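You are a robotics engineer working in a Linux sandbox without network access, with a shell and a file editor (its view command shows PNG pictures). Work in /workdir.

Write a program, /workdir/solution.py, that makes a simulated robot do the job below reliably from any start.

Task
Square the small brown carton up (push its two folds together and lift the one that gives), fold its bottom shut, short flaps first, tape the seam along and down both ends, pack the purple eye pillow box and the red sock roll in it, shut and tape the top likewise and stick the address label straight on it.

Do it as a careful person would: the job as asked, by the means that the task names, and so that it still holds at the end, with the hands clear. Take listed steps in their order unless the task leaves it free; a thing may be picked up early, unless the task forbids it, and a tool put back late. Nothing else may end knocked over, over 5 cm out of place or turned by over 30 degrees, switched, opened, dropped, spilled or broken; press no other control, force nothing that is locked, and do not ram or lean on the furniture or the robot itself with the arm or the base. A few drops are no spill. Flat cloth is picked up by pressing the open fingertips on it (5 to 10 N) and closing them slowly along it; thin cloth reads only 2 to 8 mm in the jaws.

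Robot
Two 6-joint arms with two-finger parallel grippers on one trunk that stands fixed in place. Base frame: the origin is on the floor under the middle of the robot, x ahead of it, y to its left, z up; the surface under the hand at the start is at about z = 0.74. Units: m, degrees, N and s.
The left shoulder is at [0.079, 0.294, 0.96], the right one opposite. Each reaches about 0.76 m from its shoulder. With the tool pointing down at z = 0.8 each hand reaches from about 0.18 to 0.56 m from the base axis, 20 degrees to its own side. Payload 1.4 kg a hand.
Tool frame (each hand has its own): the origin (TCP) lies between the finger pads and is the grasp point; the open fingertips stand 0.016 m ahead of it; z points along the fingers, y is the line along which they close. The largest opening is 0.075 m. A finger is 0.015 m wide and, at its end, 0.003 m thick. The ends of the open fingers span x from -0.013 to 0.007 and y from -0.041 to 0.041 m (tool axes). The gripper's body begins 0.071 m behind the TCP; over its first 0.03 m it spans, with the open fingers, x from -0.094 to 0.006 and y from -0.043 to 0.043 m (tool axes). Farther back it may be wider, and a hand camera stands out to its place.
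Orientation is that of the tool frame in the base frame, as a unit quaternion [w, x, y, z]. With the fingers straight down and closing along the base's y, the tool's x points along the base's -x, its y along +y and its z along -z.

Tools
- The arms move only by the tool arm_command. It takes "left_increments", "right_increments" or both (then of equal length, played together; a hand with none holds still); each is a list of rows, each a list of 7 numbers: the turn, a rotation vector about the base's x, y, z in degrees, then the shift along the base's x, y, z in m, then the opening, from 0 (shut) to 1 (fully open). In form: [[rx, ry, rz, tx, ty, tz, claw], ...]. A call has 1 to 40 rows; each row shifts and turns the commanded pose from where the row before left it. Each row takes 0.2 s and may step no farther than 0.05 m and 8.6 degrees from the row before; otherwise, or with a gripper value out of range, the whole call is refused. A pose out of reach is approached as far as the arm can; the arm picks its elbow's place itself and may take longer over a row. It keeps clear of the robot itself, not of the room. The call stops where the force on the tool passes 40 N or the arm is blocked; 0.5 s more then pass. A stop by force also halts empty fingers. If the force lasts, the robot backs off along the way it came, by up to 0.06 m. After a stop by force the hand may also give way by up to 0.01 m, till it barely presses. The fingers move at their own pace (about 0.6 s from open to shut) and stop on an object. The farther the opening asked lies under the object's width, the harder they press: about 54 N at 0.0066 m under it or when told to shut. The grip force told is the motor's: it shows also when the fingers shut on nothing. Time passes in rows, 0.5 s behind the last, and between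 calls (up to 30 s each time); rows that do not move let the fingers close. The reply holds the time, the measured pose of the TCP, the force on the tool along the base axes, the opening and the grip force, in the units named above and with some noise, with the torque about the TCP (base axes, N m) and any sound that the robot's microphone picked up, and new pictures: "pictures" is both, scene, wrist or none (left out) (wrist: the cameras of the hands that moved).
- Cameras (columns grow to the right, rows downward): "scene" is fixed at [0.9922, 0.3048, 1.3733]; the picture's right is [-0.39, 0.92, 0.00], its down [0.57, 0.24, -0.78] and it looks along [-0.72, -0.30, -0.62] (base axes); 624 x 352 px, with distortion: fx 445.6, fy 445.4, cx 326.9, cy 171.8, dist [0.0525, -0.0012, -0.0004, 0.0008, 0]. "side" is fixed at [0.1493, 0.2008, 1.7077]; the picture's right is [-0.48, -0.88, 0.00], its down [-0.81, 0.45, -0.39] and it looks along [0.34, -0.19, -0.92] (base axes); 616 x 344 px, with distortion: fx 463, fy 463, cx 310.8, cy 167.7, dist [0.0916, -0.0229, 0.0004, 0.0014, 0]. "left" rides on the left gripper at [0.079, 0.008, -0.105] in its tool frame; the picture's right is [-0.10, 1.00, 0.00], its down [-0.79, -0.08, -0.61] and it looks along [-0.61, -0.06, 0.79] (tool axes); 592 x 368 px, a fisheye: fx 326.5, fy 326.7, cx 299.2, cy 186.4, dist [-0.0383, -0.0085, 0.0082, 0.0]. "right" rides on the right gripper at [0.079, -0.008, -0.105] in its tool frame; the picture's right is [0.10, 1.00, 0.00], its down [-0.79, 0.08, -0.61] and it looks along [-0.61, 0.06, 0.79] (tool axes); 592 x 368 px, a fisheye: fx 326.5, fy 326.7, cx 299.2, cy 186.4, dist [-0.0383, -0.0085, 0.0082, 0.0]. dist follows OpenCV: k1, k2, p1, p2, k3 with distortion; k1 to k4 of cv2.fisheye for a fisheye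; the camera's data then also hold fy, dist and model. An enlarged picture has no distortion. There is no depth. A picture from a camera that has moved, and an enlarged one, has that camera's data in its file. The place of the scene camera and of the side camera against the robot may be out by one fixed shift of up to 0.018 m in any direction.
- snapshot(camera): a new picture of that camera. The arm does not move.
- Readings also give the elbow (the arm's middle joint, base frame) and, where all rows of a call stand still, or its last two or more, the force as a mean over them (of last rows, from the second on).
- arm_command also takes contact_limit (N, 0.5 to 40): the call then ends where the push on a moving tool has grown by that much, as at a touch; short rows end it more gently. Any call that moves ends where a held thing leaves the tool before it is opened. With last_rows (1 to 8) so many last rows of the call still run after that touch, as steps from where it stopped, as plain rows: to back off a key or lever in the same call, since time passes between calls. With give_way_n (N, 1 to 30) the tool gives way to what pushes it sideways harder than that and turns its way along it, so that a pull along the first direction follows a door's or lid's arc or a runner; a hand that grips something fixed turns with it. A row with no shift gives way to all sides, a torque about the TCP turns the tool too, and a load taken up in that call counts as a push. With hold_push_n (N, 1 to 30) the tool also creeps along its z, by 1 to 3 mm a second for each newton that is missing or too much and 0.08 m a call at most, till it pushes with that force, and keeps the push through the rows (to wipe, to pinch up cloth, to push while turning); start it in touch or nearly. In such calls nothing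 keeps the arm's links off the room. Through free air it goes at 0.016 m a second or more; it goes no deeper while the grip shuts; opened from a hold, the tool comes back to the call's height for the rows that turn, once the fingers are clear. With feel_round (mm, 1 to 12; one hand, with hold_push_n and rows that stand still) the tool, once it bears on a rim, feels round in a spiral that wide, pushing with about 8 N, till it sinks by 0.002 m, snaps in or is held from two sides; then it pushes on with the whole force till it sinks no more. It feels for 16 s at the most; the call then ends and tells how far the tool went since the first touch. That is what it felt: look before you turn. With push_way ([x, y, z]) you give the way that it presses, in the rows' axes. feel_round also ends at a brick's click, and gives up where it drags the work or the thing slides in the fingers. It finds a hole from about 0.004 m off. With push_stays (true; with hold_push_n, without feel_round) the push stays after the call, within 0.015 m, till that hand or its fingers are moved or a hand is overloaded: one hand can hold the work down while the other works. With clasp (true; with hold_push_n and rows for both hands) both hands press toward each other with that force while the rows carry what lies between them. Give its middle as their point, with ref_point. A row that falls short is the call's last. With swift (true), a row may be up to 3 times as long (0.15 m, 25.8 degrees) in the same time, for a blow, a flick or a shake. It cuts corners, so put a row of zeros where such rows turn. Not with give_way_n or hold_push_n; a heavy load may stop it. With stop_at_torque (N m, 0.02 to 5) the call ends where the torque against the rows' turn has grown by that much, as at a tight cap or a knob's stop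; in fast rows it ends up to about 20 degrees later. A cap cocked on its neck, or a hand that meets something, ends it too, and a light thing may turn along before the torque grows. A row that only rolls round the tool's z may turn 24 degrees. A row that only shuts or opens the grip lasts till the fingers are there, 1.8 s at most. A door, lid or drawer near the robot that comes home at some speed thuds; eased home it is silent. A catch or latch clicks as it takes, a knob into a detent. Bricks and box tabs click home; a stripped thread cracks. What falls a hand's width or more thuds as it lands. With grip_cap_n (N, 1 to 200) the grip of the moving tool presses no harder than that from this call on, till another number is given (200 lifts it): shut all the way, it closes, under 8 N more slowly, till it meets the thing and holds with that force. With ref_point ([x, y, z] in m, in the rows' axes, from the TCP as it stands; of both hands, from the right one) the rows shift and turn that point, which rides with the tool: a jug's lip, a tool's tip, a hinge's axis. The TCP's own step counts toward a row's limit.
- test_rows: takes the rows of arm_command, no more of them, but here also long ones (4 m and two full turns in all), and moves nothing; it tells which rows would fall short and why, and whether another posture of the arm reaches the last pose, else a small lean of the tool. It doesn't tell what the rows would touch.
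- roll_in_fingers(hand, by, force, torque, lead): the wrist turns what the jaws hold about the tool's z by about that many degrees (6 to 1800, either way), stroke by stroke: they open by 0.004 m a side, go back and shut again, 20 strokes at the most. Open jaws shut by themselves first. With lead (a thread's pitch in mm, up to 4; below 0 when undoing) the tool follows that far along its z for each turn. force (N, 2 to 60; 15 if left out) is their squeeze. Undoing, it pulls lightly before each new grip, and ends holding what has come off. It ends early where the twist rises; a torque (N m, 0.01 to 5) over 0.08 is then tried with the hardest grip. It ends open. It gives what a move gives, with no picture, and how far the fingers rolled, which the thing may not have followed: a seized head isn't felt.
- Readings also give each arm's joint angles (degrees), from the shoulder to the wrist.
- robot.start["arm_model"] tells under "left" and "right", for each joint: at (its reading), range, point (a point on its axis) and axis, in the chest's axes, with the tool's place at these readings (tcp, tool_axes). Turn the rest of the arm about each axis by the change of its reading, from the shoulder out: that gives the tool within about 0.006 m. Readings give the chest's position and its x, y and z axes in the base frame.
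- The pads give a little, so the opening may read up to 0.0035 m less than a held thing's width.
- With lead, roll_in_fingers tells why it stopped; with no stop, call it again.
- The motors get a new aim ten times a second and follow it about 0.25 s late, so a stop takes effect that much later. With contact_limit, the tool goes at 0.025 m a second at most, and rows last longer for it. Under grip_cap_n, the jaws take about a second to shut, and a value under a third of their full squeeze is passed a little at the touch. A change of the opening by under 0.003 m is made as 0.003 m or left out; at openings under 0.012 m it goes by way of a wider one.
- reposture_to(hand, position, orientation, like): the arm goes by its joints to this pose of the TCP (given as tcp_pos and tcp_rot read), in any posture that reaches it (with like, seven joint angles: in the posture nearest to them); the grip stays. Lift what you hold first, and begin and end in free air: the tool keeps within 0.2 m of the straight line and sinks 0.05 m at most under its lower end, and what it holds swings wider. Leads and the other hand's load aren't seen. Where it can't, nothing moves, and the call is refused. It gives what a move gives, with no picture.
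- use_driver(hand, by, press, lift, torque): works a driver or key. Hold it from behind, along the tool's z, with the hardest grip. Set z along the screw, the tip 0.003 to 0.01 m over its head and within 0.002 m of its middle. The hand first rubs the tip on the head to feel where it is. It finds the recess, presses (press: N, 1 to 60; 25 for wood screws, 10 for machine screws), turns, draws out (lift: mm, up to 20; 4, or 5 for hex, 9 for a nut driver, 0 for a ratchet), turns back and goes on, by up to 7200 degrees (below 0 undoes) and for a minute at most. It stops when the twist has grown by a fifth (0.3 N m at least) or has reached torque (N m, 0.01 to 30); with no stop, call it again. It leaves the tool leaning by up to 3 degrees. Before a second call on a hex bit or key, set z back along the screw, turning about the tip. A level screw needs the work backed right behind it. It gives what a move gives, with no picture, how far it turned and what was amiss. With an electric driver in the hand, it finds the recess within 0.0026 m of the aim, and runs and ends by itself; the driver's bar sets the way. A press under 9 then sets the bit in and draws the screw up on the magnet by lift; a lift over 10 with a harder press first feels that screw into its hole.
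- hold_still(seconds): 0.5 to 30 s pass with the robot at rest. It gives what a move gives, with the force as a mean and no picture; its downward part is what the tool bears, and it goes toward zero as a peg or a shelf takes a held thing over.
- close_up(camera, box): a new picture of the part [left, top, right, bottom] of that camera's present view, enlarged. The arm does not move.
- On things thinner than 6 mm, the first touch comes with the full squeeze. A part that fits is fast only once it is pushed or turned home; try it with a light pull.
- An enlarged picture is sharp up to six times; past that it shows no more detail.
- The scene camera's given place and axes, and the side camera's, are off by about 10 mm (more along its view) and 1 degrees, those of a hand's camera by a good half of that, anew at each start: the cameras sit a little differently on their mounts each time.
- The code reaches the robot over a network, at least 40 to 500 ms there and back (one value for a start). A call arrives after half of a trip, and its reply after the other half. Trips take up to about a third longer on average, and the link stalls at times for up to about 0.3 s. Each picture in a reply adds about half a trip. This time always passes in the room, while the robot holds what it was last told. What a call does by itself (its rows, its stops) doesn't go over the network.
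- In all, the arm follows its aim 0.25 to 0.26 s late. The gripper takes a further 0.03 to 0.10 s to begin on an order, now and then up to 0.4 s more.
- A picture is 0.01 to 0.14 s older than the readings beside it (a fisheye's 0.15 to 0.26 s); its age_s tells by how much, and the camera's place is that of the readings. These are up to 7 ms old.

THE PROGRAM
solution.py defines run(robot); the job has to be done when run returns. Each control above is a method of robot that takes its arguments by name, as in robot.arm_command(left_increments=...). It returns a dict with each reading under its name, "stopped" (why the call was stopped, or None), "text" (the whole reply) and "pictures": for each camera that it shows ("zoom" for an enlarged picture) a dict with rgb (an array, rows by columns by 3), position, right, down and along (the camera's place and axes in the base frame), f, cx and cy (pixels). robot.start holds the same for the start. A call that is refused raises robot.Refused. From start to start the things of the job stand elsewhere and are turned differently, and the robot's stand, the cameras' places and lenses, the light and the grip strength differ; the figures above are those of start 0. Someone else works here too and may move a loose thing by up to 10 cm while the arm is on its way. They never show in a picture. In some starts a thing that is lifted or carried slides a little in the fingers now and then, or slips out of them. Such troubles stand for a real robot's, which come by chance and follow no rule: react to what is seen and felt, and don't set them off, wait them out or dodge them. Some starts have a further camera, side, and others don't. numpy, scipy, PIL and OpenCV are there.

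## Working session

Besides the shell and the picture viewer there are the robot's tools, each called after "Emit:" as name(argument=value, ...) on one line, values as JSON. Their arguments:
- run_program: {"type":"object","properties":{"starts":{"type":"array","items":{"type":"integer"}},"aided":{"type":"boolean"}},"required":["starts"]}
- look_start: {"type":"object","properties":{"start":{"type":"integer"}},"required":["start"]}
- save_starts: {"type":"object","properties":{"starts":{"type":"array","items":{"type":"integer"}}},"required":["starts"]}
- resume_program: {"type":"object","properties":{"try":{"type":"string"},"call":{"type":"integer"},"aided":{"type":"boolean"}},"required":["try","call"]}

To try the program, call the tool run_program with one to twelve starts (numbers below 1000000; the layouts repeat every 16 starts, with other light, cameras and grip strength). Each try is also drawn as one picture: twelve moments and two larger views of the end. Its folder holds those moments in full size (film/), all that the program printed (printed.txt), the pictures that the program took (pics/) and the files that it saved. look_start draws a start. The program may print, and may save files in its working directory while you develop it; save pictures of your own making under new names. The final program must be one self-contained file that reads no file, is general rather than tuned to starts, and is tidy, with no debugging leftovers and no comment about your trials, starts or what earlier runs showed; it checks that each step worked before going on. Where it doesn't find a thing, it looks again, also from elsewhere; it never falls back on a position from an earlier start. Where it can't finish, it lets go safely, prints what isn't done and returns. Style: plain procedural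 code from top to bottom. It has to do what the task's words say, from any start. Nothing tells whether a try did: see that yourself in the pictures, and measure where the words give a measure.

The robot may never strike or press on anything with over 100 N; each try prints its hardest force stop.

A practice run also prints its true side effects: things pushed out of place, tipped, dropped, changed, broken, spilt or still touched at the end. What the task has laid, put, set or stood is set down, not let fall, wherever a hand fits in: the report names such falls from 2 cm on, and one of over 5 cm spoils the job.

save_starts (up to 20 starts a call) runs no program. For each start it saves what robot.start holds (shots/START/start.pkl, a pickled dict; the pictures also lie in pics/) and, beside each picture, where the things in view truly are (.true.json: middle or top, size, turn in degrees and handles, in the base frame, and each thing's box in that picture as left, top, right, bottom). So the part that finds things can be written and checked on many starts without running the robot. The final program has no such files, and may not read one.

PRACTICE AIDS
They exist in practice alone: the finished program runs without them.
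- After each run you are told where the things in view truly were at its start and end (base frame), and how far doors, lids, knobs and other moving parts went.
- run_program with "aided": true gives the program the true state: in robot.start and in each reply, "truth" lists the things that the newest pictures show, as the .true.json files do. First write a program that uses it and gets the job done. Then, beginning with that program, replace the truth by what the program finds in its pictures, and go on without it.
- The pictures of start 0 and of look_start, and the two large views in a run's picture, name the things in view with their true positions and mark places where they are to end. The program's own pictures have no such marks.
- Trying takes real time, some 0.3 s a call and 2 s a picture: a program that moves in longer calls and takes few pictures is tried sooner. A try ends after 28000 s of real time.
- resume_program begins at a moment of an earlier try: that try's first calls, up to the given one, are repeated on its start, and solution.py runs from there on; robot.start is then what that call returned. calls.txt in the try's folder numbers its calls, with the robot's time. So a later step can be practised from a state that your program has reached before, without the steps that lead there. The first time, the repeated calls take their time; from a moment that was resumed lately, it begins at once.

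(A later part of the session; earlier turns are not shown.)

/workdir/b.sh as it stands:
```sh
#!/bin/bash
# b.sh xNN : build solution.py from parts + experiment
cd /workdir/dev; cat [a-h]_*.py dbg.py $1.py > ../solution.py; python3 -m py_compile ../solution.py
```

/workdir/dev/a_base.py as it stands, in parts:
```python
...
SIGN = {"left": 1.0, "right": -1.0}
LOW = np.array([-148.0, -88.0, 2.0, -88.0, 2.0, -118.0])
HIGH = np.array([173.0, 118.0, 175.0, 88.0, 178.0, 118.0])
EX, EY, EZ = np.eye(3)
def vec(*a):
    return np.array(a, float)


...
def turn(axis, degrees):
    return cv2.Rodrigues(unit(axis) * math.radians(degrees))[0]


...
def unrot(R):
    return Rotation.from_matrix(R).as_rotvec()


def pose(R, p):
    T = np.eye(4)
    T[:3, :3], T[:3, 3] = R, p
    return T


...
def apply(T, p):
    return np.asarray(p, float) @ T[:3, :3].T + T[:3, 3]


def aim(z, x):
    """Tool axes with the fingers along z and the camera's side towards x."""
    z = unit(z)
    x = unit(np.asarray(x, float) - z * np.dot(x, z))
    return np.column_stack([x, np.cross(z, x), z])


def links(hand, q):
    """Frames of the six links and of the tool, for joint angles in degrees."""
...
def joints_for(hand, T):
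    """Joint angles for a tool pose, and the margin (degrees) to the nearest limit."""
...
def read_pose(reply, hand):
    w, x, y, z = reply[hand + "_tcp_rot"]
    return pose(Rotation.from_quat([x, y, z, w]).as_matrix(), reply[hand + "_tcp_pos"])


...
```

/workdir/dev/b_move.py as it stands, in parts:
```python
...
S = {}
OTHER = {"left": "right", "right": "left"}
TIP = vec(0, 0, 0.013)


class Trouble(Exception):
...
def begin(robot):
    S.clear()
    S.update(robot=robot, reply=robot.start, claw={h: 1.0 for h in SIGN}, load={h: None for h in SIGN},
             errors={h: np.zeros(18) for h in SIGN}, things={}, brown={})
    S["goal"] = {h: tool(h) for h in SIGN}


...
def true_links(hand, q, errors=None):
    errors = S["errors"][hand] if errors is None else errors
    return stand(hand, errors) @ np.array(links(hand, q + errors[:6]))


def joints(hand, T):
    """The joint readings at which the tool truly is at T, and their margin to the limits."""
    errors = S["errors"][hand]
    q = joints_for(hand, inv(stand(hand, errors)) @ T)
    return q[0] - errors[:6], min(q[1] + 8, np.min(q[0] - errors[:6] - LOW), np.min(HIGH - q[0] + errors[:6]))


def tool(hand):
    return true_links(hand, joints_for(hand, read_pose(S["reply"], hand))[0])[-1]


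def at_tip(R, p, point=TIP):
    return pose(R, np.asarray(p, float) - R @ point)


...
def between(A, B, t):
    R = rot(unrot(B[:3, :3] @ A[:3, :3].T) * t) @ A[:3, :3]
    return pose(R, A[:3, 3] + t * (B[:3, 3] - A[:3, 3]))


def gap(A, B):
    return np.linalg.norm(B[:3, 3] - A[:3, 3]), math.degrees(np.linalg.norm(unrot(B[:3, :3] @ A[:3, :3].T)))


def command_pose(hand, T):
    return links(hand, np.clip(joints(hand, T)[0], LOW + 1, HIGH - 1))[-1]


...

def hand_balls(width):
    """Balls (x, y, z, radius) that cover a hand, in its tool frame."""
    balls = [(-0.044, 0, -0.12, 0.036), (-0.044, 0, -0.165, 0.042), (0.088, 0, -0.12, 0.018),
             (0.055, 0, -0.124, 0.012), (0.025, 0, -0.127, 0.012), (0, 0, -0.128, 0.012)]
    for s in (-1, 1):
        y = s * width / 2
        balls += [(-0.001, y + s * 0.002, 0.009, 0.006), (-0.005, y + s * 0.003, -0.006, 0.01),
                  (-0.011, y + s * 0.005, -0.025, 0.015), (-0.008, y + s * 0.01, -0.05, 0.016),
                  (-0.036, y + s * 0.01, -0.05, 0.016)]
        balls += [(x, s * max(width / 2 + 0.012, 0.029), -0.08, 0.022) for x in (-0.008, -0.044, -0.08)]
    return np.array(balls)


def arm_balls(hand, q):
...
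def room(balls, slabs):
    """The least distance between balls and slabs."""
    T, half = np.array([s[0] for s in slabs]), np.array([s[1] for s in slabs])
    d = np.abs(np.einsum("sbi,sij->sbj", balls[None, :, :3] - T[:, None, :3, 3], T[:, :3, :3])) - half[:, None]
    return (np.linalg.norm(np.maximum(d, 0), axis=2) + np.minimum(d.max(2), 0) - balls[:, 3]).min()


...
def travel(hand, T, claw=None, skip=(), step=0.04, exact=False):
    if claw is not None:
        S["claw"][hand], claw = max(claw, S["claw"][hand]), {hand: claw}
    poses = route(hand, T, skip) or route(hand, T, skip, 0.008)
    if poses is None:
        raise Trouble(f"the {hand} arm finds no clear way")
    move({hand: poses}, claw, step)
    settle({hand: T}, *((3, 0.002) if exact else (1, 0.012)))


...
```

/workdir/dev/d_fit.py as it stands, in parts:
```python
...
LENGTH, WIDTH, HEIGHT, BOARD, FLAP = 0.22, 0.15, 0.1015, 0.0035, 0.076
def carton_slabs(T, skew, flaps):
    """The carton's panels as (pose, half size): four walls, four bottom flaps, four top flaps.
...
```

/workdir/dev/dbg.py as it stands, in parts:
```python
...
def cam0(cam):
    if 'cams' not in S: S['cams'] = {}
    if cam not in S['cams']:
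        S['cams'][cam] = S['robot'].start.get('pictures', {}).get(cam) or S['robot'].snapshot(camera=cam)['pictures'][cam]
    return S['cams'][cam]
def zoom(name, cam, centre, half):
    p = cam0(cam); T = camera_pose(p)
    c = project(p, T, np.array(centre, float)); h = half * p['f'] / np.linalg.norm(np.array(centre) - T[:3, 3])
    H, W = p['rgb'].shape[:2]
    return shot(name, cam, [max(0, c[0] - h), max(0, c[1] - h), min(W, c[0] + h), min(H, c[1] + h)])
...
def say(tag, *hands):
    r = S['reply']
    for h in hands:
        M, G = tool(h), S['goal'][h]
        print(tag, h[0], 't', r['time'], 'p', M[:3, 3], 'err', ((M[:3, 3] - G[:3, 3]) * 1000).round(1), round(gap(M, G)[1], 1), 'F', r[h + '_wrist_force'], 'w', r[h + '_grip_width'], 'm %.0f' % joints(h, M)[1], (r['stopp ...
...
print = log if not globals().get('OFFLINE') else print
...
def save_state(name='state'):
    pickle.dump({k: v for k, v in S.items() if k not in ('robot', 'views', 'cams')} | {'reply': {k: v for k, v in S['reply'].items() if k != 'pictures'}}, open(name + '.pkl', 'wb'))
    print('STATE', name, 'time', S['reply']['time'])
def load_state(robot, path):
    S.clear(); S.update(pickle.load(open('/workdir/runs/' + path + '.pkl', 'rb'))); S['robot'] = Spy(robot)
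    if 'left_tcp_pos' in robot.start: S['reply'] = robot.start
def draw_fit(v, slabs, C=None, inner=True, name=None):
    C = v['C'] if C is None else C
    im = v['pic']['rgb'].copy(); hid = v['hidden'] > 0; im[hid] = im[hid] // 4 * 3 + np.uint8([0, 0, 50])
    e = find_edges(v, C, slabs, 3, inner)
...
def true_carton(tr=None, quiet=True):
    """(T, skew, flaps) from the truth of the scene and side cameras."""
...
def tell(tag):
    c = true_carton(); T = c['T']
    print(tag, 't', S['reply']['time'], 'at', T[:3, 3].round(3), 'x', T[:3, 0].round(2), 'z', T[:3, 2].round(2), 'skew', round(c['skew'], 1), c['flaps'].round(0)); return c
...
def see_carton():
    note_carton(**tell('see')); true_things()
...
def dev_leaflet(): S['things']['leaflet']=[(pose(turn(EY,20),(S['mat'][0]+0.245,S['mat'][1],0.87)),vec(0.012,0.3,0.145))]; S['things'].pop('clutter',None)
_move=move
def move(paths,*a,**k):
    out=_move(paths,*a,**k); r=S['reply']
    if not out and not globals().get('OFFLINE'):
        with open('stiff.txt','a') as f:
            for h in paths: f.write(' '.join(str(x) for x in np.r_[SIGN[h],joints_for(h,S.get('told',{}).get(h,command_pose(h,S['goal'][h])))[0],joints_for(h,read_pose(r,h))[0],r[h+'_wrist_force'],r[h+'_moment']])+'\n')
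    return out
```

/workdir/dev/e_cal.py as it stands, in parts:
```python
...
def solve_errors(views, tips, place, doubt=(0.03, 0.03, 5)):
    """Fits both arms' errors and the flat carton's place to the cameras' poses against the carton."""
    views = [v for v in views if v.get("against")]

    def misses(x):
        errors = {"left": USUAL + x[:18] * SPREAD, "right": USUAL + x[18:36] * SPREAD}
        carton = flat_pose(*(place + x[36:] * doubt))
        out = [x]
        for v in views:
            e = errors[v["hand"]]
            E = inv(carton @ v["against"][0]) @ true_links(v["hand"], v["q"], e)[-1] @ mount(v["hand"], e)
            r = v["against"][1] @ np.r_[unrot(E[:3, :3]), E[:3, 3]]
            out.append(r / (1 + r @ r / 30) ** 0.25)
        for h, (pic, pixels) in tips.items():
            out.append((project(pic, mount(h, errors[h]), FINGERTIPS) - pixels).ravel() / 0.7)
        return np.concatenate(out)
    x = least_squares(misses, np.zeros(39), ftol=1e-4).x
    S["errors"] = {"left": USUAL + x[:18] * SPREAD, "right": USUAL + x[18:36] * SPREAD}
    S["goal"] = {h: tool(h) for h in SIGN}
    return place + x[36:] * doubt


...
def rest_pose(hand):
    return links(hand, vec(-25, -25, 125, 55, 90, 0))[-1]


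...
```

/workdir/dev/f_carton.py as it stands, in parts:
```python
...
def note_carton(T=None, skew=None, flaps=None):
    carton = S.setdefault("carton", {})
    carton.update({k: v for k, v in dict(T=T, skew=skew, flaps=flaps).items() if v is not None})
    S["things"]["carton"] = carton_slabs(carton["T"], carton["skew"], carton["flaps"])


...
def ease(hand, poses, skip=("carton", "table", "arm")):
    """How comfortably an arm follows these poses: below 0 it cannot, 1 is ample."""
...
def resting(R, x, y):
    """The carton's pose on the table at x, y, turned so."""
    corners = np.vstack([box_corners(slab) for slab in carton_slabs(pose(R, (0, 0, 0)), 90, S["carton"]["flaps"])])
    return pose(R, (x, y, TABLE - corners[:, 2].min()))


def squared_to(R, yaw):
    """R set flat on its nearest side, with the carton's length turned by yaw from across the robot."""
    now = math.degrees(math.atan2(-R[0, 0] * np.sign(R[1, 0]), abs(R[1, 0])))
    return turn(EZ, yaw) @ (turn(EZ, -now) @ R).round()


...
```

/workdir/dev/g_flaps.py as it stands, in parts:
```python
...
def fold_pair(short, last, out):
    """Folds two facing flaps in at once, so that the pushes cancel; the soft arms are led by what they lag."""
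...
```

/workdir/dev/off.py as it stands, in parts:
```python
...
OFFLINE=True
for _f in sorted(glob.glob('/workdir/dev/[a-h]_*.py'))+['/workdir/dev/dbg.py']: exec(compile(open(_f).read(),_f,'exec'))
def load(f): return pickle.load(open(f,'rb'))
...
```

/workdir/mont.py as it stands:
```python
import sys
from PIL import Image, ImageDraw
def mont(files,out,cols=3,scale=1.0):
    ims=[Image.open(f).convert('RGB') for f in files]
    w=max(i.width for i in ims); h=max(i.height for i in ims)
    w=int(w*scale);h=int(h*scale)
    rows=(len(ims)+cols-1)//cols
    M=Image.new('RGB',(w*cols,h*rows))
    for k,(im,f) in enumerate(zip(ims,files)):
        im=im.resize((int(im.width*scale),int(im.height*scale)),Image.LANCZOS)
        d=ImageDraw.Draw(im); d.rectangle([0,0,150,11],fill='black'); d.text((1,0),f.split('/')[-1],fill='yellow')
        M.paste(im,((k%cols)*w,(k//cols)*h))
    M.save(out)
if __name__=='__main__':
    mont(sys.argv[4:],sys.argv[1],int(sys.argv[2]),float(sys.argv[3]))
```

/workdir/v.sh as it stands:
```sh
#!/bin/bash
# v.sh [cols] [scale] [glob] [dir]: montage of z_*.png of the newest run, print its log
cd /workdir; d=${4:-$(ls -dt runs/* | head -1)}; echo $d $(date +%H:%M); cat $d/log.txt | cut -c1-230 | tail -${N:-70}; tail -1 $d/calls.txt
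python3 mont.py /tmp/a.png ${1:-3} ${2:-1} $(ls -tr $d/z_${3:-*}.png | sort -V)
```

```bash
cd /workdir && cat > dev/x24.py <<'EOF'
def press_pose(along, lean, depth):
    T=S['carton']['T']; f=T[:3,0]*np.sign(T[1,0]); top=T[:3,3]+EZ*(HEIGHT/2+BOARD)
    R=aim(-EZ*math.cos(math.radians(lean))-f*math.sin(math.radians(lean)), f)
    return at_tip(R, top+f*along-EZ*depth)
def run(robot):
    load_state(robot,'041_start0/short'); cam0('scene'); see_carton(); c=S['carton']['T'][:3,3]+(0,0,0.07)
    at=fold_pair(False,75,0.048); zoom(0,'scene',c,0.2)
    move(at(70,0.01),step=0.02); move(at(40,0.02),step=0.02); move(at(30,0.05),step=0.02); see_carton(); zoom(1,'scene',c,0.2)
    save_state('half')
    travel('right',rest_pose('right'))
    P=lambda d: press_pose(0.05,20,d)
    travel('left',P(-0.075),1.0,exact=True); say('over','left')
    for d,w in ((-0.04,1.0),(-0.03,0.95),(-0.02,0.85),(-0.01,0.75),(0.0,0.7),(0.01,0.65),(0.02,0.6),(0.03,0.6)):
        move({'left':P(d)},{'left':w},step=0.006); say('press %.3f'%d,'left'); tell('')
    zoom(2,'scene',c,0.2); see_carton(); save_state('pressed')
EOF
./b.sh x24
```

```text
(no output)
```

Emit:
resume_program(try="041_start0", call=186, aided=true)

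```text
start 0: the program ran to its end; ended at 336 s after 77 calls; force stops 0; side effects: mail carton left bottom is still touched; mail carton back bottom is still touched; picture: runs/042_start0/film.png
truly, at the start (base frame, m): small brown carton middle [0.44, 0.015, 0.742], turned -90.0 degrees; purple eye pillow box middle [0.338, 0.28, 0.758], turned -84.0 degrees; small brown carton inside top [0.395, 0.015, 0.818], turned -90.0 degrees; red sock roll middle [0.37, -0.32, 0.76], turned -86.0 degrees; address label middle [0.52, 0.305, 0.815], turned -90.0 degrees; small brown carton back bottom flap middle [0.351, -0.135, 0.751], turned to 0.0 degrees (shut 90.0, open 0.0); small brown carton back wall middle [0.44, -0.135, 0.751], turned to 178.0 degrees (shut 90.0, open 0.0); small brown carton front bottom flap middle [0.351, 0.015, 0.742], turned to 0.0 degrees (shut 90.0, open 0.0); small brown carton left bottom flap middle [0.355, 0.05, 0.748], turned to 0.0 degrees (shut 90.0, open 0.0); small brown carton left wall middle [0.44, 0.05, 0.748], turned to 2.0 degrees (shut 90.0, open 0.0); label feeder middle [0.546, 0.305, 0.777], turned -90.0 degrees; small brown carton back top flap middle [0.529, -0.135, 0.751], turned to 0.0 degrees (shut 90.0, open 0.0); small brown carton right top flap middle [0.525, -0.17, 0.744], turned to -0.0 degrees (shut 90.0, open 0.0); small brown carton left top flap middle [0.525, 0.05, 0.748], turned to 0.0 degrees (shut 90.0, open 0.0); small brown carton front top flap middle [0.529, 0.015, 0.742], turned to 0.0 degrees (shut 90.0, open 0.0); red tape gun middle [0.459, -0.448, 0.769], turned 5.0 degrees
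truly, at the end (base frame, m): small brown carton middle [0.362, -0.095, 0.866], turned -44.0 degrees; purple eye pillow box middle [0.338, 0.28, 0.758], turned -84.0 degrees; small brown carton inside top [0.415, -0.039, 0.911], turned -44.0 degrees; red sock roll middle [0.37, -0.32, 0.76], turned -86.0 degrees; address label middle [0.52, 0.305, 0.815], turned -90.0 degrees; small brown carton back bottom flap middle [0.452, -0.004, 0.945], turned to 42.3 degrees (shut 90.0, open 0.0); small brown carton left bottom flap middle [0.363, 0.011, 0.915], turned to 87.0 degrees (shut 90.0, open 0.0); small brown carton back wall middle [0.47, 0.015, 0.866], turned to 90.8 degrees (shut 90.0, open 0.0); small brown carton left wall middle [0.336, 0.038, 0.866], turned to 89.2 degrees (shut 90.0, open 0.0); small brown carton right bottom flap middle [0.469, -0.091, 0.915], turned to 87.0 degrees (shut 90.0, open 0.0); small brown carton front bottom flap middle [0.363, -0.094, 0.955], turned to 1.4 degrees (shut 90.0, open 0.0); small brown carton back top flap middle [0.471, 0.015, 0.778], turned to -1.1 degrees (shut 90.0, open 0.0); small brown carton right wall middle [0.497, -0.117, 0.866], turned to 89.2 degrees (shut 90.0, open 0.0); small brown carton left top flap middle [0.336, 0.037, 0.782], turned to 1.3 degrees (shut 90.0, open 0.0); small brown carton front top flap middle [0.363, -0.094, 0.778], turned to 2.1 degrees (shut 90.0, open 0.0); small brown carton right top flap middle [0.496, -0.118, 0.782], turned to -0.0 degrees (shut 90.0, open 0.0)
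truly, parts that move: small brown carton back bottom flap turns from 90 (shut) to 0 (open) degrees: 0 at the start, -0.6 to 79.7 on the way, 42.3 at the end; small brown carton back wall turns from 90 (shut) to 0 (open) degrees: 178 at the start, 90.5 to 178 on the way, 90.8 at the end; small brown carton front bottom flap turns from 90 (shut) to 0 (open) degrees: 0 at the start, -4.3 to 13 on the way, 1.4 at the end; small brown carton left bottom flap turns from 90 (shut) to 0 (open) degrees: 0 at the start, 0 to 138.6 on the way, 87 at the end; small brown carton left wall turns from 90 (shut) to 0 (open) degrees: 2 at the start, 2 to 89.5 on the way, 89.2 at the end; small brown carton back top flap turns from 90 (shut) to 0 (open) degrees: 0 at the start, -1.1 to 4.2 on the way, -1.1 at the end; small brown carton right top flap turns from 90 (shut) to 0 (open) degrees: -0 at the start, -0 to -0 on the way, -0 at the end; small brown carton left top flap turns from 90 (shut) to 0 (open) degrees: 0 at the start, 0 to 1.3 on the way, 1.3 at the end
```

```bash
cd /workdir && ./v.sh 3 0.7
```

```text
runs/042_start0 22:37
see t 277.7 at [ 0.405 -0.048  0.866] x [-0.7   0.71 -0.  ] z [ 0. -0. -1.] skew 87.4 [-2. 90. -0. 93.  1.  1.  1. -0.]
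stances 1.2378964602978586 {'left': (array([-0.  , -0.71, -0.71]), array([-0.71, -0.5 ,  0.5 ])), 'right': (array([ 0.61,  0.35, -0.71]), array([-0.64,  0.75, -0.18]))}
0 [ 0.405 -0.048] 87 [-2. 90. -0. 93.  1.  1.  1. -0.] [([-0.0, -0.0, -2.0], [1.0, 1.0, 2.0]), ([3.0, -0.0, -5.0], [-6.0, 1.0, 5.0])]
6 [ 0.405 -0.047] 88 [ 2. 86.  1. 85.  1.  1.  1. -0.] [([-1.0, -1.0, -6.0], [1.0, 2.0, 4.0]), ([5.0, -0.0, -6.0], [-5.0, 0.0, 1.0])]
12 [ 0.407 -0.046] 88 [ 4. 86.  4. 85.  1.  1.  1. -0.] [([0.0, -2.0, -14.0], [-2.0, 3.0, 8.0]), ([8.0, -1.0, -7.0], [-5.0, 1.0, 1.0])]
20 [ 0.408 -0.045] 88 [ 9. 86.  8. 85.  1.  1.  1. -0.] [([3.0, -3.0, -24.0], [-5.0, 6.0, 11.0]), ([11.0, -1.0, -8.0], [-7.0, 1.0, 1.0])]
30 [ 0.41  -0.045] 88 [13. 85. 12. 85.  0.  1.  2. -0.] [([7.0, -6.0, -38.0], [-9.0, 9.0, 13.0]), ([15.0, -2.0, -10.0], [-13.0, 2.0, 2.0])]
45 [ 0.419 -0.041] 89 [ 8. 86. 45. 87. -2.  1.  4. -0.] [([10.0, -10.0, -44.0], [-5.0, 16.0, 6.0]), ([15.0, -3.0, -4.0], [-26.0, 4.0, -6.0])]
60 [ 0.427 -0.034] 89 [ 5. 88. 72. 89. -2.  1.  4. -0.] [([13.0, -10.0, -39.0], [-6.0, 13.0, -5.0]), ([15.0, -4.0, 0.0], [-22.0, 3.0, -9.0])]
75 [ 0.441 -0.023] 89 [ 3. 89. 80. 89. -2.  1.  3. -0.] [([12.0, -10.0, -36.0], [2.0, 8.0, -3.0]), ([15.0, -4.0, 0.0], [-7.0, 1.0, -9.0])]
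75 [ 0.441 -0.022] 89 [ 3. 89. 80. 89. -2.  1.  3. -0.] [([10.0, -10.0, -32.0], [4.0, 7.0, -4.0]), ([15.0, -4.0, 0.0], [-6.0, 1.0, -9.0])]
see t 309.8 at [ 0.439 -0.021  0.866] x [-0.65  0.76 -0.  ] z [ 0. -0. -1.] skew 89.5 [ 1. 86. 42. 87.  0.  1.  1. -0.]
STATE half time 309.8
over l t 320.6 p [0.4031 0.0199 1.0061] err [-0.5 -0.9 -1.8] 0.3 F [6.7, -4.2, 2.5] w 0.0751 m 13 
press -0.040 l t 322.5 p [0.4038 0.0203 0.9749] err [ 0.2 -0.5  2. ] 0.1 F [4.8, -3.2, 2.1] w 0.0751 m 22 
 t 322.5 at [ 0.439 -0.021  0.866] x [-0.65  0.76 -0.  ] z [ 0. -0. -1.] skew 89.5 [ 1. 86. 42. 87.  0.  1.  1. -0.]
press -0.030 l t 324.2 p [0.406  0.0204 0.97  ] err [ 2.5 -0.4  7.1] 1.1 F [4.2, -3.3, 2.3] w 0.0711 m 25 
 t 324.2 at [ 0.438 -0.022  0.866] x [-0.65  0.76  0.  ] z [-0. -0. -1.] skew 89.5 [ 1. 86. 44. 87.  0.  1.  1. -0.]
press -0.020 l t 325.8 p [0.4081 0.0206 0.9622] err [ 4.5 -0.2  9.3] 2.1 F [6.2, -4.8, 4.3] w 0.0643 m 28 
 t 325.8 at [ 0.436 -0.024  0.866] x [-0.66  0.75  0.  ] z [ 0.  0. -1.] skew 89.5 [ 1. 86. 48. 87.  0.  1.  1. -0.]
press -0.010 l t 327.6 p [0.4085 0.0204 0.9553] err [ 4.9 -0.4 12.4] 2.3 F [5.2, -2.5, 4.3] w 0.0561 m 30 
 t 327.6 at [ 0.428 -0.029  0.866] x [-0.69  0.72 -0.  ] z [ 0.  0. -1.] skew 89.4 [ 1. 86. 48. 87.  1.  1.  0. -0.]
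press 0.000 l t 329.2 p [0.4096 0.0202 0.9483] err [ 6.1 -0.5 15.4] 2.4 F [3.7, -3.2, 3.6] w 0.0524 m 31 
 t 329.2 at [ 0.423 -0.033  0.866] x [-0.7   0.71  0.  ] z [ 0.  0. -1.] skew 89.3 [ 1. 86. 49. 87.  1.  1.  0. -0.]
press 0.010 l t 330.9 p [0.4125 0.0204 0.9399] err [ 8.9 -0.4 17. ] 3.5 F [4.5, -3.0, 4.4] w 0.0493 m 34 
 t 330.9 at [ 0.417 -0.037  0.866] x [-0.72  0.69 -0.  ] z [ 0.  0. -1.] skew 89.2 [ 1. 86. 48. 87.  2.  1. -1. -0.]
press 0.020 l t 333.0 p [0.4155 0.0211 0.9375] err [11.9  0.3 24.6] 4.6 F [3.4, -2.1, 6.9] w 0.0449 m 37 
 t 333.0 at [ 0.415 -0.039  0.866] x [-0.72  0.69 -0.  ] z [ 0. -0. -1.] skew 89.2 [ 1. 86. 44. 87.  2.  1. -1. -0.]
press 0.030 l t 334.6 p [0.4185 0.0215 0.9335] err [14.9  0.7 30.6] 5.8 F [3.3, -2.0, 8.2] w 0.0449 m 39 
 t 334.6 at [ 0.415 -0.039  0.866] x [-0.72  0.69 -0.  ] z [-0. -0. -1.] skew 89.2 [ 1. 87. 42. 87.  2.  1. -1. -0.]
see t 334.6 at [ 0.415 -0.039  0.866] x [-0.72  0.69 -0.  ] z [-0. -0. -1.] skew 89.2 [ 1. 87. 42. 87.  2.  1. -1. -0.]
STATE pressed time 334.6
263 336.0 s snapshot
```

View /tmp/a.png

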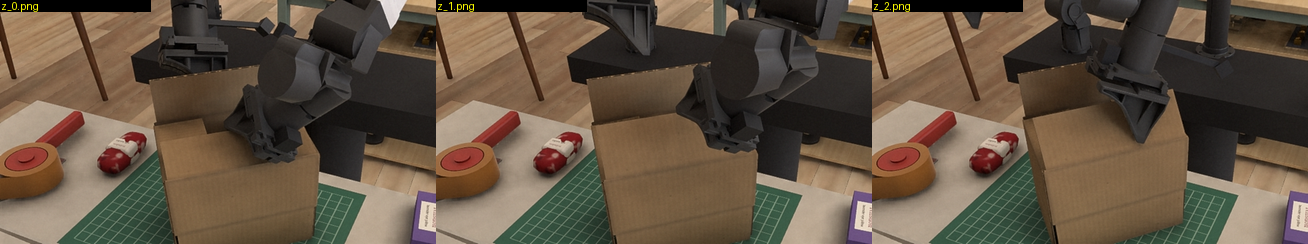

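```bash
cd /workdir
python3 - <<'EOF'
import re
s=open('dev/b_move.py').read()
old=s[s.index('def command_pose'):s.index('def hand_balls')]
new='''def mend(hands, gain=1.0):
    """Lets the joints' aims run ahead by what the soft joints trail."""
    for h in hands:
        trail = joints(h, S["goal"][h])[0] - joints(h, tool(h))[0]
        S["lead"][h] = np.clip(S["lead"][h] + gain * trail, -MOST_LEAD, MOST_LEAD)


def relax(hands):
    S["lead"].update({h: np.zeros(6) for h in hands})


def move(paths, claw=None, step=0.02, wait=0, **options):
    """Leads the hands through their lists of poses together; returns why it stopped, or None."""
    paths = {h: (list(p) if isinstance(p, list) else [p]) for h, p in paths.items()}
    for h, c in (claw or {}).items():
        S["claw"][h] = float(np.clip(c, 0, 1))
        paths.setdefault(h, [S["goal"][h]])
    track = {h: [S["goal"][h]] for h in paths}
    for k in range(max(len(p) for p in paths.values())):
        legs = {h: (track[h][-1], p[min(k, len(p) - 1)]) for h, p in paths.items()}
        gaps = [gap(*leg) for leg in legs.values()]
        n = max(1, math.ceil(max(max(d / step, a / min(7.5, 300 * step)) for d, a in gaps) - 1e-6))
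        for h, leg in legs.items():
            track[h] += [between(*leg, (i + 1) / n) for i in range(n)]
    told = {}
    for h, poses in track.items():
        angles = np.array([joints(h, T)[0] for T in poses]) + S["lead"][h]
        rest = joints_for(h, S["told"][h])[0] - angles[0]
        fading = np.clip(1 - np.arange(len(poses)) / min(len(poses) - 1, 4), 0, 1)
        told[h] = [S["told"][h]] + [links(h, q)[-1] for q in np.clip(angles + fading[:, None] * rest, LOW + 1, HIGH - 1)[1:]]
    rows = {h: [] for h in told}
    for k in range(len(told[h]) - 1):
        n = math.ceil(max(max(d / 0.048, a / 8.4, 0.5) for d, a in (gap(*poses[k:k + 2]) for poses in told.values())))
        for h, poses in told.items():
            A, B = poses[k:k + 2]
            rows[h] += [(np.r_[np.degrees(unrot(B[:3, :3] @ A[:3, :3].T)), B[:3, 3] - A[:3, 3]] / n).round(7).tolist() + [S["claw"][h]]] * n
    rows = {h: r + [[0.0] * 6 + [S["claw"][h]]] * wait for h, r in rows.items()}
    for k in range(0, len(rows[h]), 40):
        S["reply"] = S["robot"].arm_command(**{h + "_increments": r[k:k + 40] for h, r in rows.items()}, **options)
        if S["reply"]["stopped"]:
            take_stock(paths)
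            if "contact_limit" not in options:
                raise Trouble("a move was stopped: " + S["reply"]["stopped"][:120])
            return S["reply"]["stopped"]
    S["goal"].update({h: poses[-1] for h, poses in track.items()})
    S["told"].update({h: poses[-1] for h, poses in told.items()})
    return None


def take_stock(hands):
    relax(hands)
    S["goal"].update({h: tool(h) for h in hands})
    S["told"].update({h: read_pose(S["reply"], h) for h in hands})


def settle(targets, tries=3, tolerance=0.002):
    """In free air, takes out what the soft joints leave between the aim and the tool."""
    for _ in range(tries):
        off = {h: T for h, T in targets.items() if max(gap(tool(h), T)[0] / tolerance, gap(tool(h), T)[1] / 1.5) > 1}
        if not off:
            break
        mend(off)
        move(off)


'''
s=s.replace(old,new)
s=s.replace('''things={}, brown={})
    S["goal"] = {h: tool(h) for h in SIGN}''','''things={}, brown={}, goal={}, told={}, lead={})
    take_stock(SIGN)''')
s=s.replace('''TIP = vec(0, 0, 0.013)
''','''TIP = vec(0, 0, 0.013)
MOST_LEAD = vec(6, 6, 6, 14, 14, 10)
''')
s=s.replace('''        raise Trouble(f"the {hand} arm finds no clear way")
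''','''        raise Trouble(f"the {hand} arm finds no clear way")
    relax([hand])
''')
open('dev/b_move.py','w').write(s)
s=open('dev/e_cal.py').read()
s=s.replace('''    S["goal"] = {h: tool(h) for h in SIGN}
''','''    S["goal"] = {h: true_links(h, joints_for(h, S["told"][h])[0] - S["lead"][h])[-1] for h in SIGN}
''')
open('dev/e_cal.py','w').write(s)
s=open('dev/dbg.py').read()
s=s[:s.index('_move=move')]
s=s.replace("""    if 'left_tcp_pos' in robot.start: S['reply'] = robot.start
""","""    if 'left_tcp_pos' in robot.start: S['reply'] = robot.start
    if 'lead' not in S:
        S['lead'] = {}; S['told'] = {}; take_stock(SIGN)
""")
open('dev/dbg.py','w').write(s)
EOF
cat dev/x18.py dev/x22.py; cat dev/off.py; grep -n "stops so far" -r runs/04*/ | head -3
```

```text
def run(robot):
    begin(Spy(robot)); calibrate(); print('mat',S['mat'],S['carton']['T'][:3,3]); S['things'].pop('clutter')
    S['things']['leaflet']=[(pose(turn(EY,20),(S['mat'][0]+0.24,S['mat'][1],0.87)),vec(0.012,0.3,0.145))]
    see_carton(); save_state('calibrated')
    square_up(); see_carton(); save_state('squared')
    tip_over(); save_state()
def run(robot):
    load_state(robot,'019_start0/state'); cam0('scene'); S['mat']=(0.44,-0.062); dev_leaflet(); see_carton()
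    t=time.time(); stand_up([((45,0.43,-0.03),0),((20,0.43,-0.03),-0.2),((0,0.43,-0.03),-0.3)]); print(time.time()-t); see_carton(); save_state(); zoom(0,'scene',S['carton']['T'][:3,3],0.3)
import glob,pickle,sys,os,json
OFFLINE=True
for _f in sorted(glob.glob('/workdir/dev/[a-h]_*.py'))+['/workdir/dev/dbg.py']: exec(compile(open(_f).read(),_f,'exec'))
def load(f): return pickle.load(open(f,'rb'))
def sheet(ims,cols,out='/tmp/a.png',scale=1):
    ims=[cv2.resize(i,None,fx=scale,fy=scale) if scale!=1 else i for i in ims]
    h=max(i.shape[0] for i in ims); w=max(i.shape[1] for i in ims)
    M=np.zeros((h*((len(ims)+cols-1)//cols),w*cols,3),np.uint8)
    for k,i in enumerate(ims):
        if i.ndim==2: i=np.dstack([i]*3)
        M[(k//cols)*h:(k//cols)*h+i.shape[0],(k%cols)*w:(k%cols)*w+i.shape[1]]=i
    cv2.imwrite(out,M[...,::-1])
runs/040_start0/solution.py:1292:            odd = [l for l in out['text'].split('\n') if l.strip() and not l.startswith(('time:', 'left_', 'right_', 'chest ', 'left joints', 'right joints', 'stops so far'))]
runs/041_start0/solution.py:1292:            odd = [l for l in out['text'].split('\n') if l.strip() and not l.startswith(('time:', 'left_', 'right_', 'chest ', 'left joints', 'right joints', 'stops so far'))]
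runs/042_start0/solution.py:1292:            odd = [l for l in out['text'].split('\n') if l.strip() and not l.startswith(('time:', 'left_', 'right_', 'chest ', 'left joints', 'right joints', 'stops so far'))]
```

```bash
cd /workdir && cat > dev/g_flaps.py <<'EOF'


# ---------------------------------------------------------------- folding flaps

def upper_end():
    return int(S["carton"]["T"][2, 2] > 0)


def crease(k):
    """The frame of an upper flap's crease: x along it, y into the carton, z up."""
    F = carton_slabs(S["carton"]["T"], S["carton"]["skew"], np.zeros(8))[4 + k][0]
    inward = F[:3, 1] * np.sign((S["carton"]["T"][:3, 3] - F[:3, 3]) @ F[:3, 1])
    return pose(np.column_stack([np.cross(inward, F[:3, 2]), inward, F[:3, 2]]), apply(F, (0, 0, -FLAP / 2)))


def on_flap(angle, out, along, over):
    """A point over a flap's outer face, in its crease's frame."""
    return turn(EX, -angle) @ vec(along, -BOARD / 2 - over, out)


def flap_pair(short):
    """The upper short or long flaps, by the hand that each is nearer to."""
    pair = sorted((4 * upper_end() + int(short) + n for n in (0, 2)), key=lambda k: crease(k)[1, 3])
    return dict(right=pair[0], left=pair[1])


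def scene_with(pair, angle):
    flaps = np.array(S["carton"]["flaps"], float)
    flaps[list(pair.values())] = angle
    return carton_slabs(S["carton"]["T"], S["carton"]["skew"], flaps)


def shell_room(T, claw, slabs):
    """How far the hand, but for its fingers' ends, keeps from the slabs."""
    shell = hand_balls(0.075 * claw)
    shell = shell[shell[:, 2] < -0.015]
    return room(np.c_[apply(T, shell[:, :3]), shell[:, 3]], slabs)


def best_pair(options, stages):
    """Of each hand's (rating, way), the two ways that are best together and keep the arms apart at these stages."""
    found = {hand: sorted(o, key=lambda f: -f[0])[:40] for hand, o in options.items()}
    balls = {hand: [[arm_balls(hand, joints(hand, way(s)[0])[0]) for s in stages] for _, way in found[hand]] for hand in SIGN}
    best = (-0.3, None)
    for (i, (a, left)), (j, (b, right)) in itertools.product(enumerate(found["left"]), enumerate(found["right"])):
        if min(a, b) + 0.1 * (a + b) > best[0]:
            apart = min((np.linalg.norm(p[:, None, :3] - q[None, :, :3], axis=2) - p[:, None, 3] - q[None, :, 3]).min()
                        for p, q in zip(balls["left"][i], balls["right"][j]))
            best = max(best, (min(a, b, apart / 0.025) + 0.1 * (a + b), dict(left=left, right=right)), key=lambda o: o[0])
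    print("pair", round(best[0], 2), [len(o) for o in options.values()], best[1] and [w.__defaults__ for w in best[1].values()])
    if best[1] is None:
        raise Trouble("the hands cannot reach the flaps")
    return best[1]


def short_ways(hand, k, last):
    """Ways for the open hand to fold a short flap with one finger and then squeeze it towards its wall."""
    C, ways, angles = crease(k), [], (0, 45, 90, max(last, 120))
    others = [slab for n, slab in enumerate(S["things"]["carton"]) if n in (0, 2) or n >= 4 and n % 2 == 0]
    for roll, along, lean, first in itertools.product((1, -1), np.arange(-0.045, 0.046, 0.015), range(-30, 31, 10), (-15, 0, 20, 40)):
        def way(angle, over=0.0, how=(roll, along, lean, first)):
            roll, along, lean, first = how
            p = on_flap(angle, 0.055, along, over + 0.002)
            width = min(0.075, p[1] + 0.003 + over + max(0, 130 - angle) * 0.0008)
            R = turn(EX, first * np.clip(1 - angle / 110, 0, 1)) @ turn(EY, lean) @ aim(-EZ, roll * EX)
            return C @ at_tip(R, p, (0, -roll * (width / 2 + 0.0015), 0.014)), width / 0.075
        if min(joints(hand, way(a)[0])[1] for a in angles[::3]) > 5:
            free = min(shell_room(*way(a), others) for a in angles[2:])
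            if free > -0.004:
                rating = min(ease(hand, [way(a)[0] for a in angles], ("carton", "arm")), (free + 0.005) / 0.01)
                ways.append((rating - abs(first) / 300 - abs(lean) / 300, way))
    return ways


def long_ways(hand, k, pair):
    """Ways for the shut fingers to fold a long flap."""
    C, ways, angles = crease(k), [], (0, 30, 60, 90)
    scenes = [scene_with(pair, a) for a in angles]
    for roll, lean, first in itertools.product(range(0, 360, 30), range(-30, 31, 15), (25, 40, 55)):
        def way(angle, over=0.0, how=(roll, lean, first)):
            roll, lean, first = how
            R = turn(EX, first - angle / 90 * min(first - 20, 20)) @ turn(EY, lean) @ turn(EZ, roll) @ aim(-EZ, EX)
            return C @ at_tip(R, on_flap(angle, 0.052, 0, over + 0.004)), 0.0
        if min(joints(hand, way(a)[0])[1] for a in angles[::3]) > 8:
            free = min(shell_room(*way(a), scene) for a, scene in zip(angles, scenes))
            if free > 0.002:
                ways.append((min(ease(hand, [way(a)[0] for a in angles], ("carton", "arm")), free / 0.012) - abs(lean) / 200, way))
    return ways


def follow(ways, stages, gain=0.8, **options):
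    """Leads the hands through stages of their ways, with the aims running ahead by what the soft joints trail."""
    for stage in stages:
        aims = {h: way(*np.atleast_1d(stage)) for h, way in ways.items()}
        mend(ways, gain)
        move({h: a[0] for h, a in aims.items()}, {h: a[1] for h, a in aims.items()}, step=0.008, **options)
        c_=true_carton(); print(stage,c_['T'][:3,3].round(3),round(c_['skew']),c_['flaps'].round(0),[(S['lead'][h].round(0).astype(int).tolist(),((tool(h)[:3,3]-aims[h][0][:3,3])*1000).round(0).astype(int).tolist()) for h in ways])


def come_to(ways, *stage):
    for hand, way in ways.items():
        travel(hand, *way(*stage))
    settle({hand: way(*stage)[0] for hand, way in ways.items()})


def fold_short(last):
    pair = flap_pair(True)
    S["claw"].update(left=1.0, right=1.0)
    ways = best_pair({h: short_ways(h, k, last) for h, k in pair.items()}, (45, 90, 120))
    come_to(ways, 0, 0.022)
    follow(ways, [0, 10, 22, 36, 50, 65, 80, 95] + list(np.linspace(108, last, max(2, int(last - 100) // 8))) + [last])
    relax(ways)
    for angle in (min(last, 130), 105, 80):
        move({h: way(angle, 0.004)[0] for h, way in ways.items()}, {h: way(angle, 0.004)[1] for h, way in ways.items()})
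    move({h: way(60, 0.02)[0] for h, way in ways.items()})
    return ways


def fold_long():
    pair = flap_pair(False)
    S["claw"].update(left=0.0, right=0.0)
    ways = best_pair({h: long_ways(h, k, pair) for h, k in pair.items()}, (45, 90))
    come_to(ways, 0, 0.02)
    follow(ways, [0, 8, 18, 28, 40, 52, 64, 76, 88, 90])
    return ways
EOF
cat > dev/t18.py <<'EOF'
from off import *
S.update(load('/workdir/runs/037_start0/state.pkl')); S['lead']={}; S['told']={}; take_stock(SIGN)
A=S['carton']['T']
for yaw,x,y in ((45,0.41,-0.04),(45,0.49,0.0),(0,0.41,0),(0,0.49,0),(25,0.45,0)):
    note_carton(resting(squared_to(A[:3,:3],yaw),x,y),90,np.zeros(8)); t=time.time(); print(yaw,x,y)
    S['things'].pop('leaflet',None)
    try:
        pair=flap_pair(True); S['claw'].update(left=1.,right=1.)
        best_pair({h: short_ways(h, k, 150) for h, k in pair.items()}, (45, 90, 120))
    except Trouble: pass
    note_carton(flaps=np.array([0,90,0,90,0,0,0,0.]))
    try:
        pair=flap_pair(False); S['claw'].update(left=0.,right=0.)
        best_pair({h: long_ways(h, k, pair) for h, k in pair.items()}, (45, 90))
    except Trouble: pass
    print(time.time()-t)
EOF
cd dev && python3 t18.py
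```

```text
45 0.41 -0.04
pair 0.49 [11, 49] [(0.0, (-1, np.float64(-0.045), 0, 40)), (0.0, (-1, np.float64(-0.045), -10, -15))]
pair 1.07 [84, 17] [(0.0, (90, 30, 40)), (0.0, (240, 0, 55))]
0.8077425956726074
45 0.49 0.0
pair -0.3 [0, 37] None
pair 0.46 [85, 1] [(0.0, (120, 30, 25)), (0.0, (240, 0, 55))]
0.687298059463501
0 0.41 0
pair 0.79 [32, 26] [(0.0, (1, np.float64(0.045), 0, 40)), (0.0, (-1, np.float64(-0.045), 0, 40))]
pair -0.3 [0, 68] None
0.6922118663787842
0 0.49 0
pair 0.64 [25, 22] [(0.0, (1, np.float64(0.015), 10, 40)), (0.0, (-1, np.float64(-0.015), -10, 20))]
pair -0.3 [0, 62] None
0.6297173500061035
25 0.45 0
pair 0.27 [15, 26] [(0.0, (1, np.float64(0.045), 0, 40)), (0.0, (-1, np.float64(-0.045), -10, 0))]
pair -0.3 [85, 0] None
0.6759629249572754
```

```bash
cd /workdir && cat > dev/x24.py <<'EOF'
def press_pose(along, lean, depth):
    T=S['carton']['T']; f=T[:3,0]*np.sign(T[1,0]); top=T[:3,3]+EZ*(HEIGHT/2+BOARD)
    R=aim(-EZ*math.cos(math.radians(lean))-f*math.sin(math.radians(lean)), f)
    return at_tip(R, top+f*along-EZ*depth)
def run(robot):
    load_state(robot,'037_start0/state'); cam0('scene'); see_carton(); c=S['carton']['T'][:3,3]+(0,0,0.07)
    fold_short(152); zoom(0,'scene',c,0.2); see_carton(); save_state('short')
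    ways=fold_long(); zoom(1,'scene',c,0.2); save_state('long')
    relax(ways); move({h:w(70,0.005)[0] for h,w in ways.items()}); move({h:w(40,0.02)[0] for h,w in ways.items()}); see_carton(); zoom(2,'scene',c,0.2)
    save_state('half')
EOF
./b.sh x24
```

```text
(no output)
```

Emit:
resume_program(try="037_start0", call=102, aided=true)

```text
start 0: the program ran to its end; ended at 247 s after 102 calls; force stops 0; side effects: mail carton right bottom is still touched; picture: runs/043_start0/film.png
truly, at the start (base frame, m): small brown carton middle [0.44, 0.015, 0.742], turned -90.0 degrees; purple eye pillow box middle [0.338, 0.28, 0.758], turned -84.0 degrees; small brown carton inside top [0.395, 0.015, 0.818], turned -90.0 degrees; red sock roll middle [0.37, -0.32, 0.76], turned -86.0 degrees; address label middle [0.52, 0.305, 0.815], turned -90.0 degrees; small brown carton back bottom flap middle [0.351, -0.135, 0.751], turned to 0.0 degrees (shut 90.0, open 0.0); small brown carton back wall middle [0.44, -0.135, 0.751], turned to 178.0 degrees (shut 90.0, open 0.0); small brown carton front bottom flap middle [0.351, 0.015, 0.742], turned to 0.0 degrees (shut 90.0, open 0.0); small brown carton left bottom flap middle [0.355, 0.05, 0.748], turned to 0.0 degrees (shut 90.0, open 0.0); small brown carton left wall middle [0.44, 0.05, 0.748], turned to 2.0 degrees (shut 90.0, open 0.0); label feeder middle [0.546, 0.305, 0.777], turned -90.0 degrees; small brown carton back top flap middle [0.529, -0.135, 0.751], turned to 0.0 degrees (shut 90.0, open 0.0); small brown carton right top flap middle [0.525, -0.17, 0.744], turned to -0.0 degrees (shut 90.0, open 0.0); small brown carton left top flap middle [0.525, 0.05, 0.748],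 turned to 0.0 degrees (shut 90.0, open 0.0); small brown carton front top flap middle [0.529, 0.015, 0.742], turned to 0.0 degrees (shut 90.0, open 0.0); red tape gun middle [0.459, -0.448, 0.769], turned 5.0 degrees
truly, at the end (base frame, m): small brown carton middle [0.302, 0.016, 0.871], turned -66.0 degrees; purple eye pillow box middle [0.338, 0.28, 0.758], turned -84.0 degrees; small brown carton inside top [0.373, 0.046, 0.914], turned -66.0 degrees; red sock roll middle [0.37, -0.32, 0.76], turned -86.0 degrees; address label middle [0.52, 0.305, 0.815], turned -90.0 degrees; small brown carton right bottom flap middle [0.424, -0.07, 0.95], turned to -18.9 degrees (shut 90.0, open 0.0); small brown carton back bottom flap middle [0.426, 0.065, 0.952], turned to 33.4 degrees (shut 90.0, open 0.0); small brown carton right wall middle [0.418, -0.057, 0.867], turned to 89.0 degrees (shut 90.0, open 0.0); small brown carton front bottom flap middle [0.303, 0.014, 0.96], turned to -0.3 degrees (shut 90.0, open 0.0); small brown carton back wall middle [0.444, 0.075, 0.869], turned to 91.0 degrees (shut 90.0, open 0.0); small brown carton left bottom flap middle [0.343, 0.112, 0.914], turned to 96.4 degrees (shut 90.0, open 0.0); small brown carton right top flap middle [0.416, -0.055, 0.782], turned to 0.6 degrees (shut 90.0, open 0.0); small brown carton back top flap middle [0.442, 0.076, 0.78], turned to 0.6 degrees (shut 90.0, open 0.0); small brown carton left wall middle [0.328, 0.148, 0.873], turned to 89.0 degrees (shut 90.0, open 0.0); small brown carton front top flap middle [0.303, 0.018, 0.782], turned to 4.4 degrees (shut 90.0, open 0.0); small brown carton left top flap middle [0.327, 0.149, 0.788], turned to 1.1 degrees (shut 90.0, open 0.0)
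truly, parts that move: small brown carton back bottom flap turns from 90 (shut) to 0 (open) degrees: 0 at the start, -2.4 to 77.4 on the way, 33.4 at the end; small brown carton back wall turns from 90 (shut) to 0 (open) degrees: 178 at the start, 90.8 to 178 on the way, 91 at the end; small brown carton front bottom flap turns from 90 (shut) to 0 (open) degrees: 0 at the start, -10 to 0.3 on the way, -0.3 at the end; small brown carton left bottom flap turns from 90 (shut) to 0 (open) degrees: 0 at the start, 0 to 165.3 on the way, 96.4 at the end; small brown carton left wall turns from 90 (shut) to 0 (open) degrees: 2 at the start, 2 to 89.2 on the way, 89 at the end; small brown carton back top flap turns from 90 (shut) to 0 (open) degrees: 0 at the start, 0 to 12 on the way, 0.6 at the end; small brown carton right top flap turns from 90 (shut) to 0 (open) degrees: -0 at the start, -0.5 to 0.8 on the way, 0.6 at the end; small brown carton left top flap turns from 90 (shut) to 0 (open) degrees: 0 at the start, 0 to 1.3 on the way, 1.1 at the end
```

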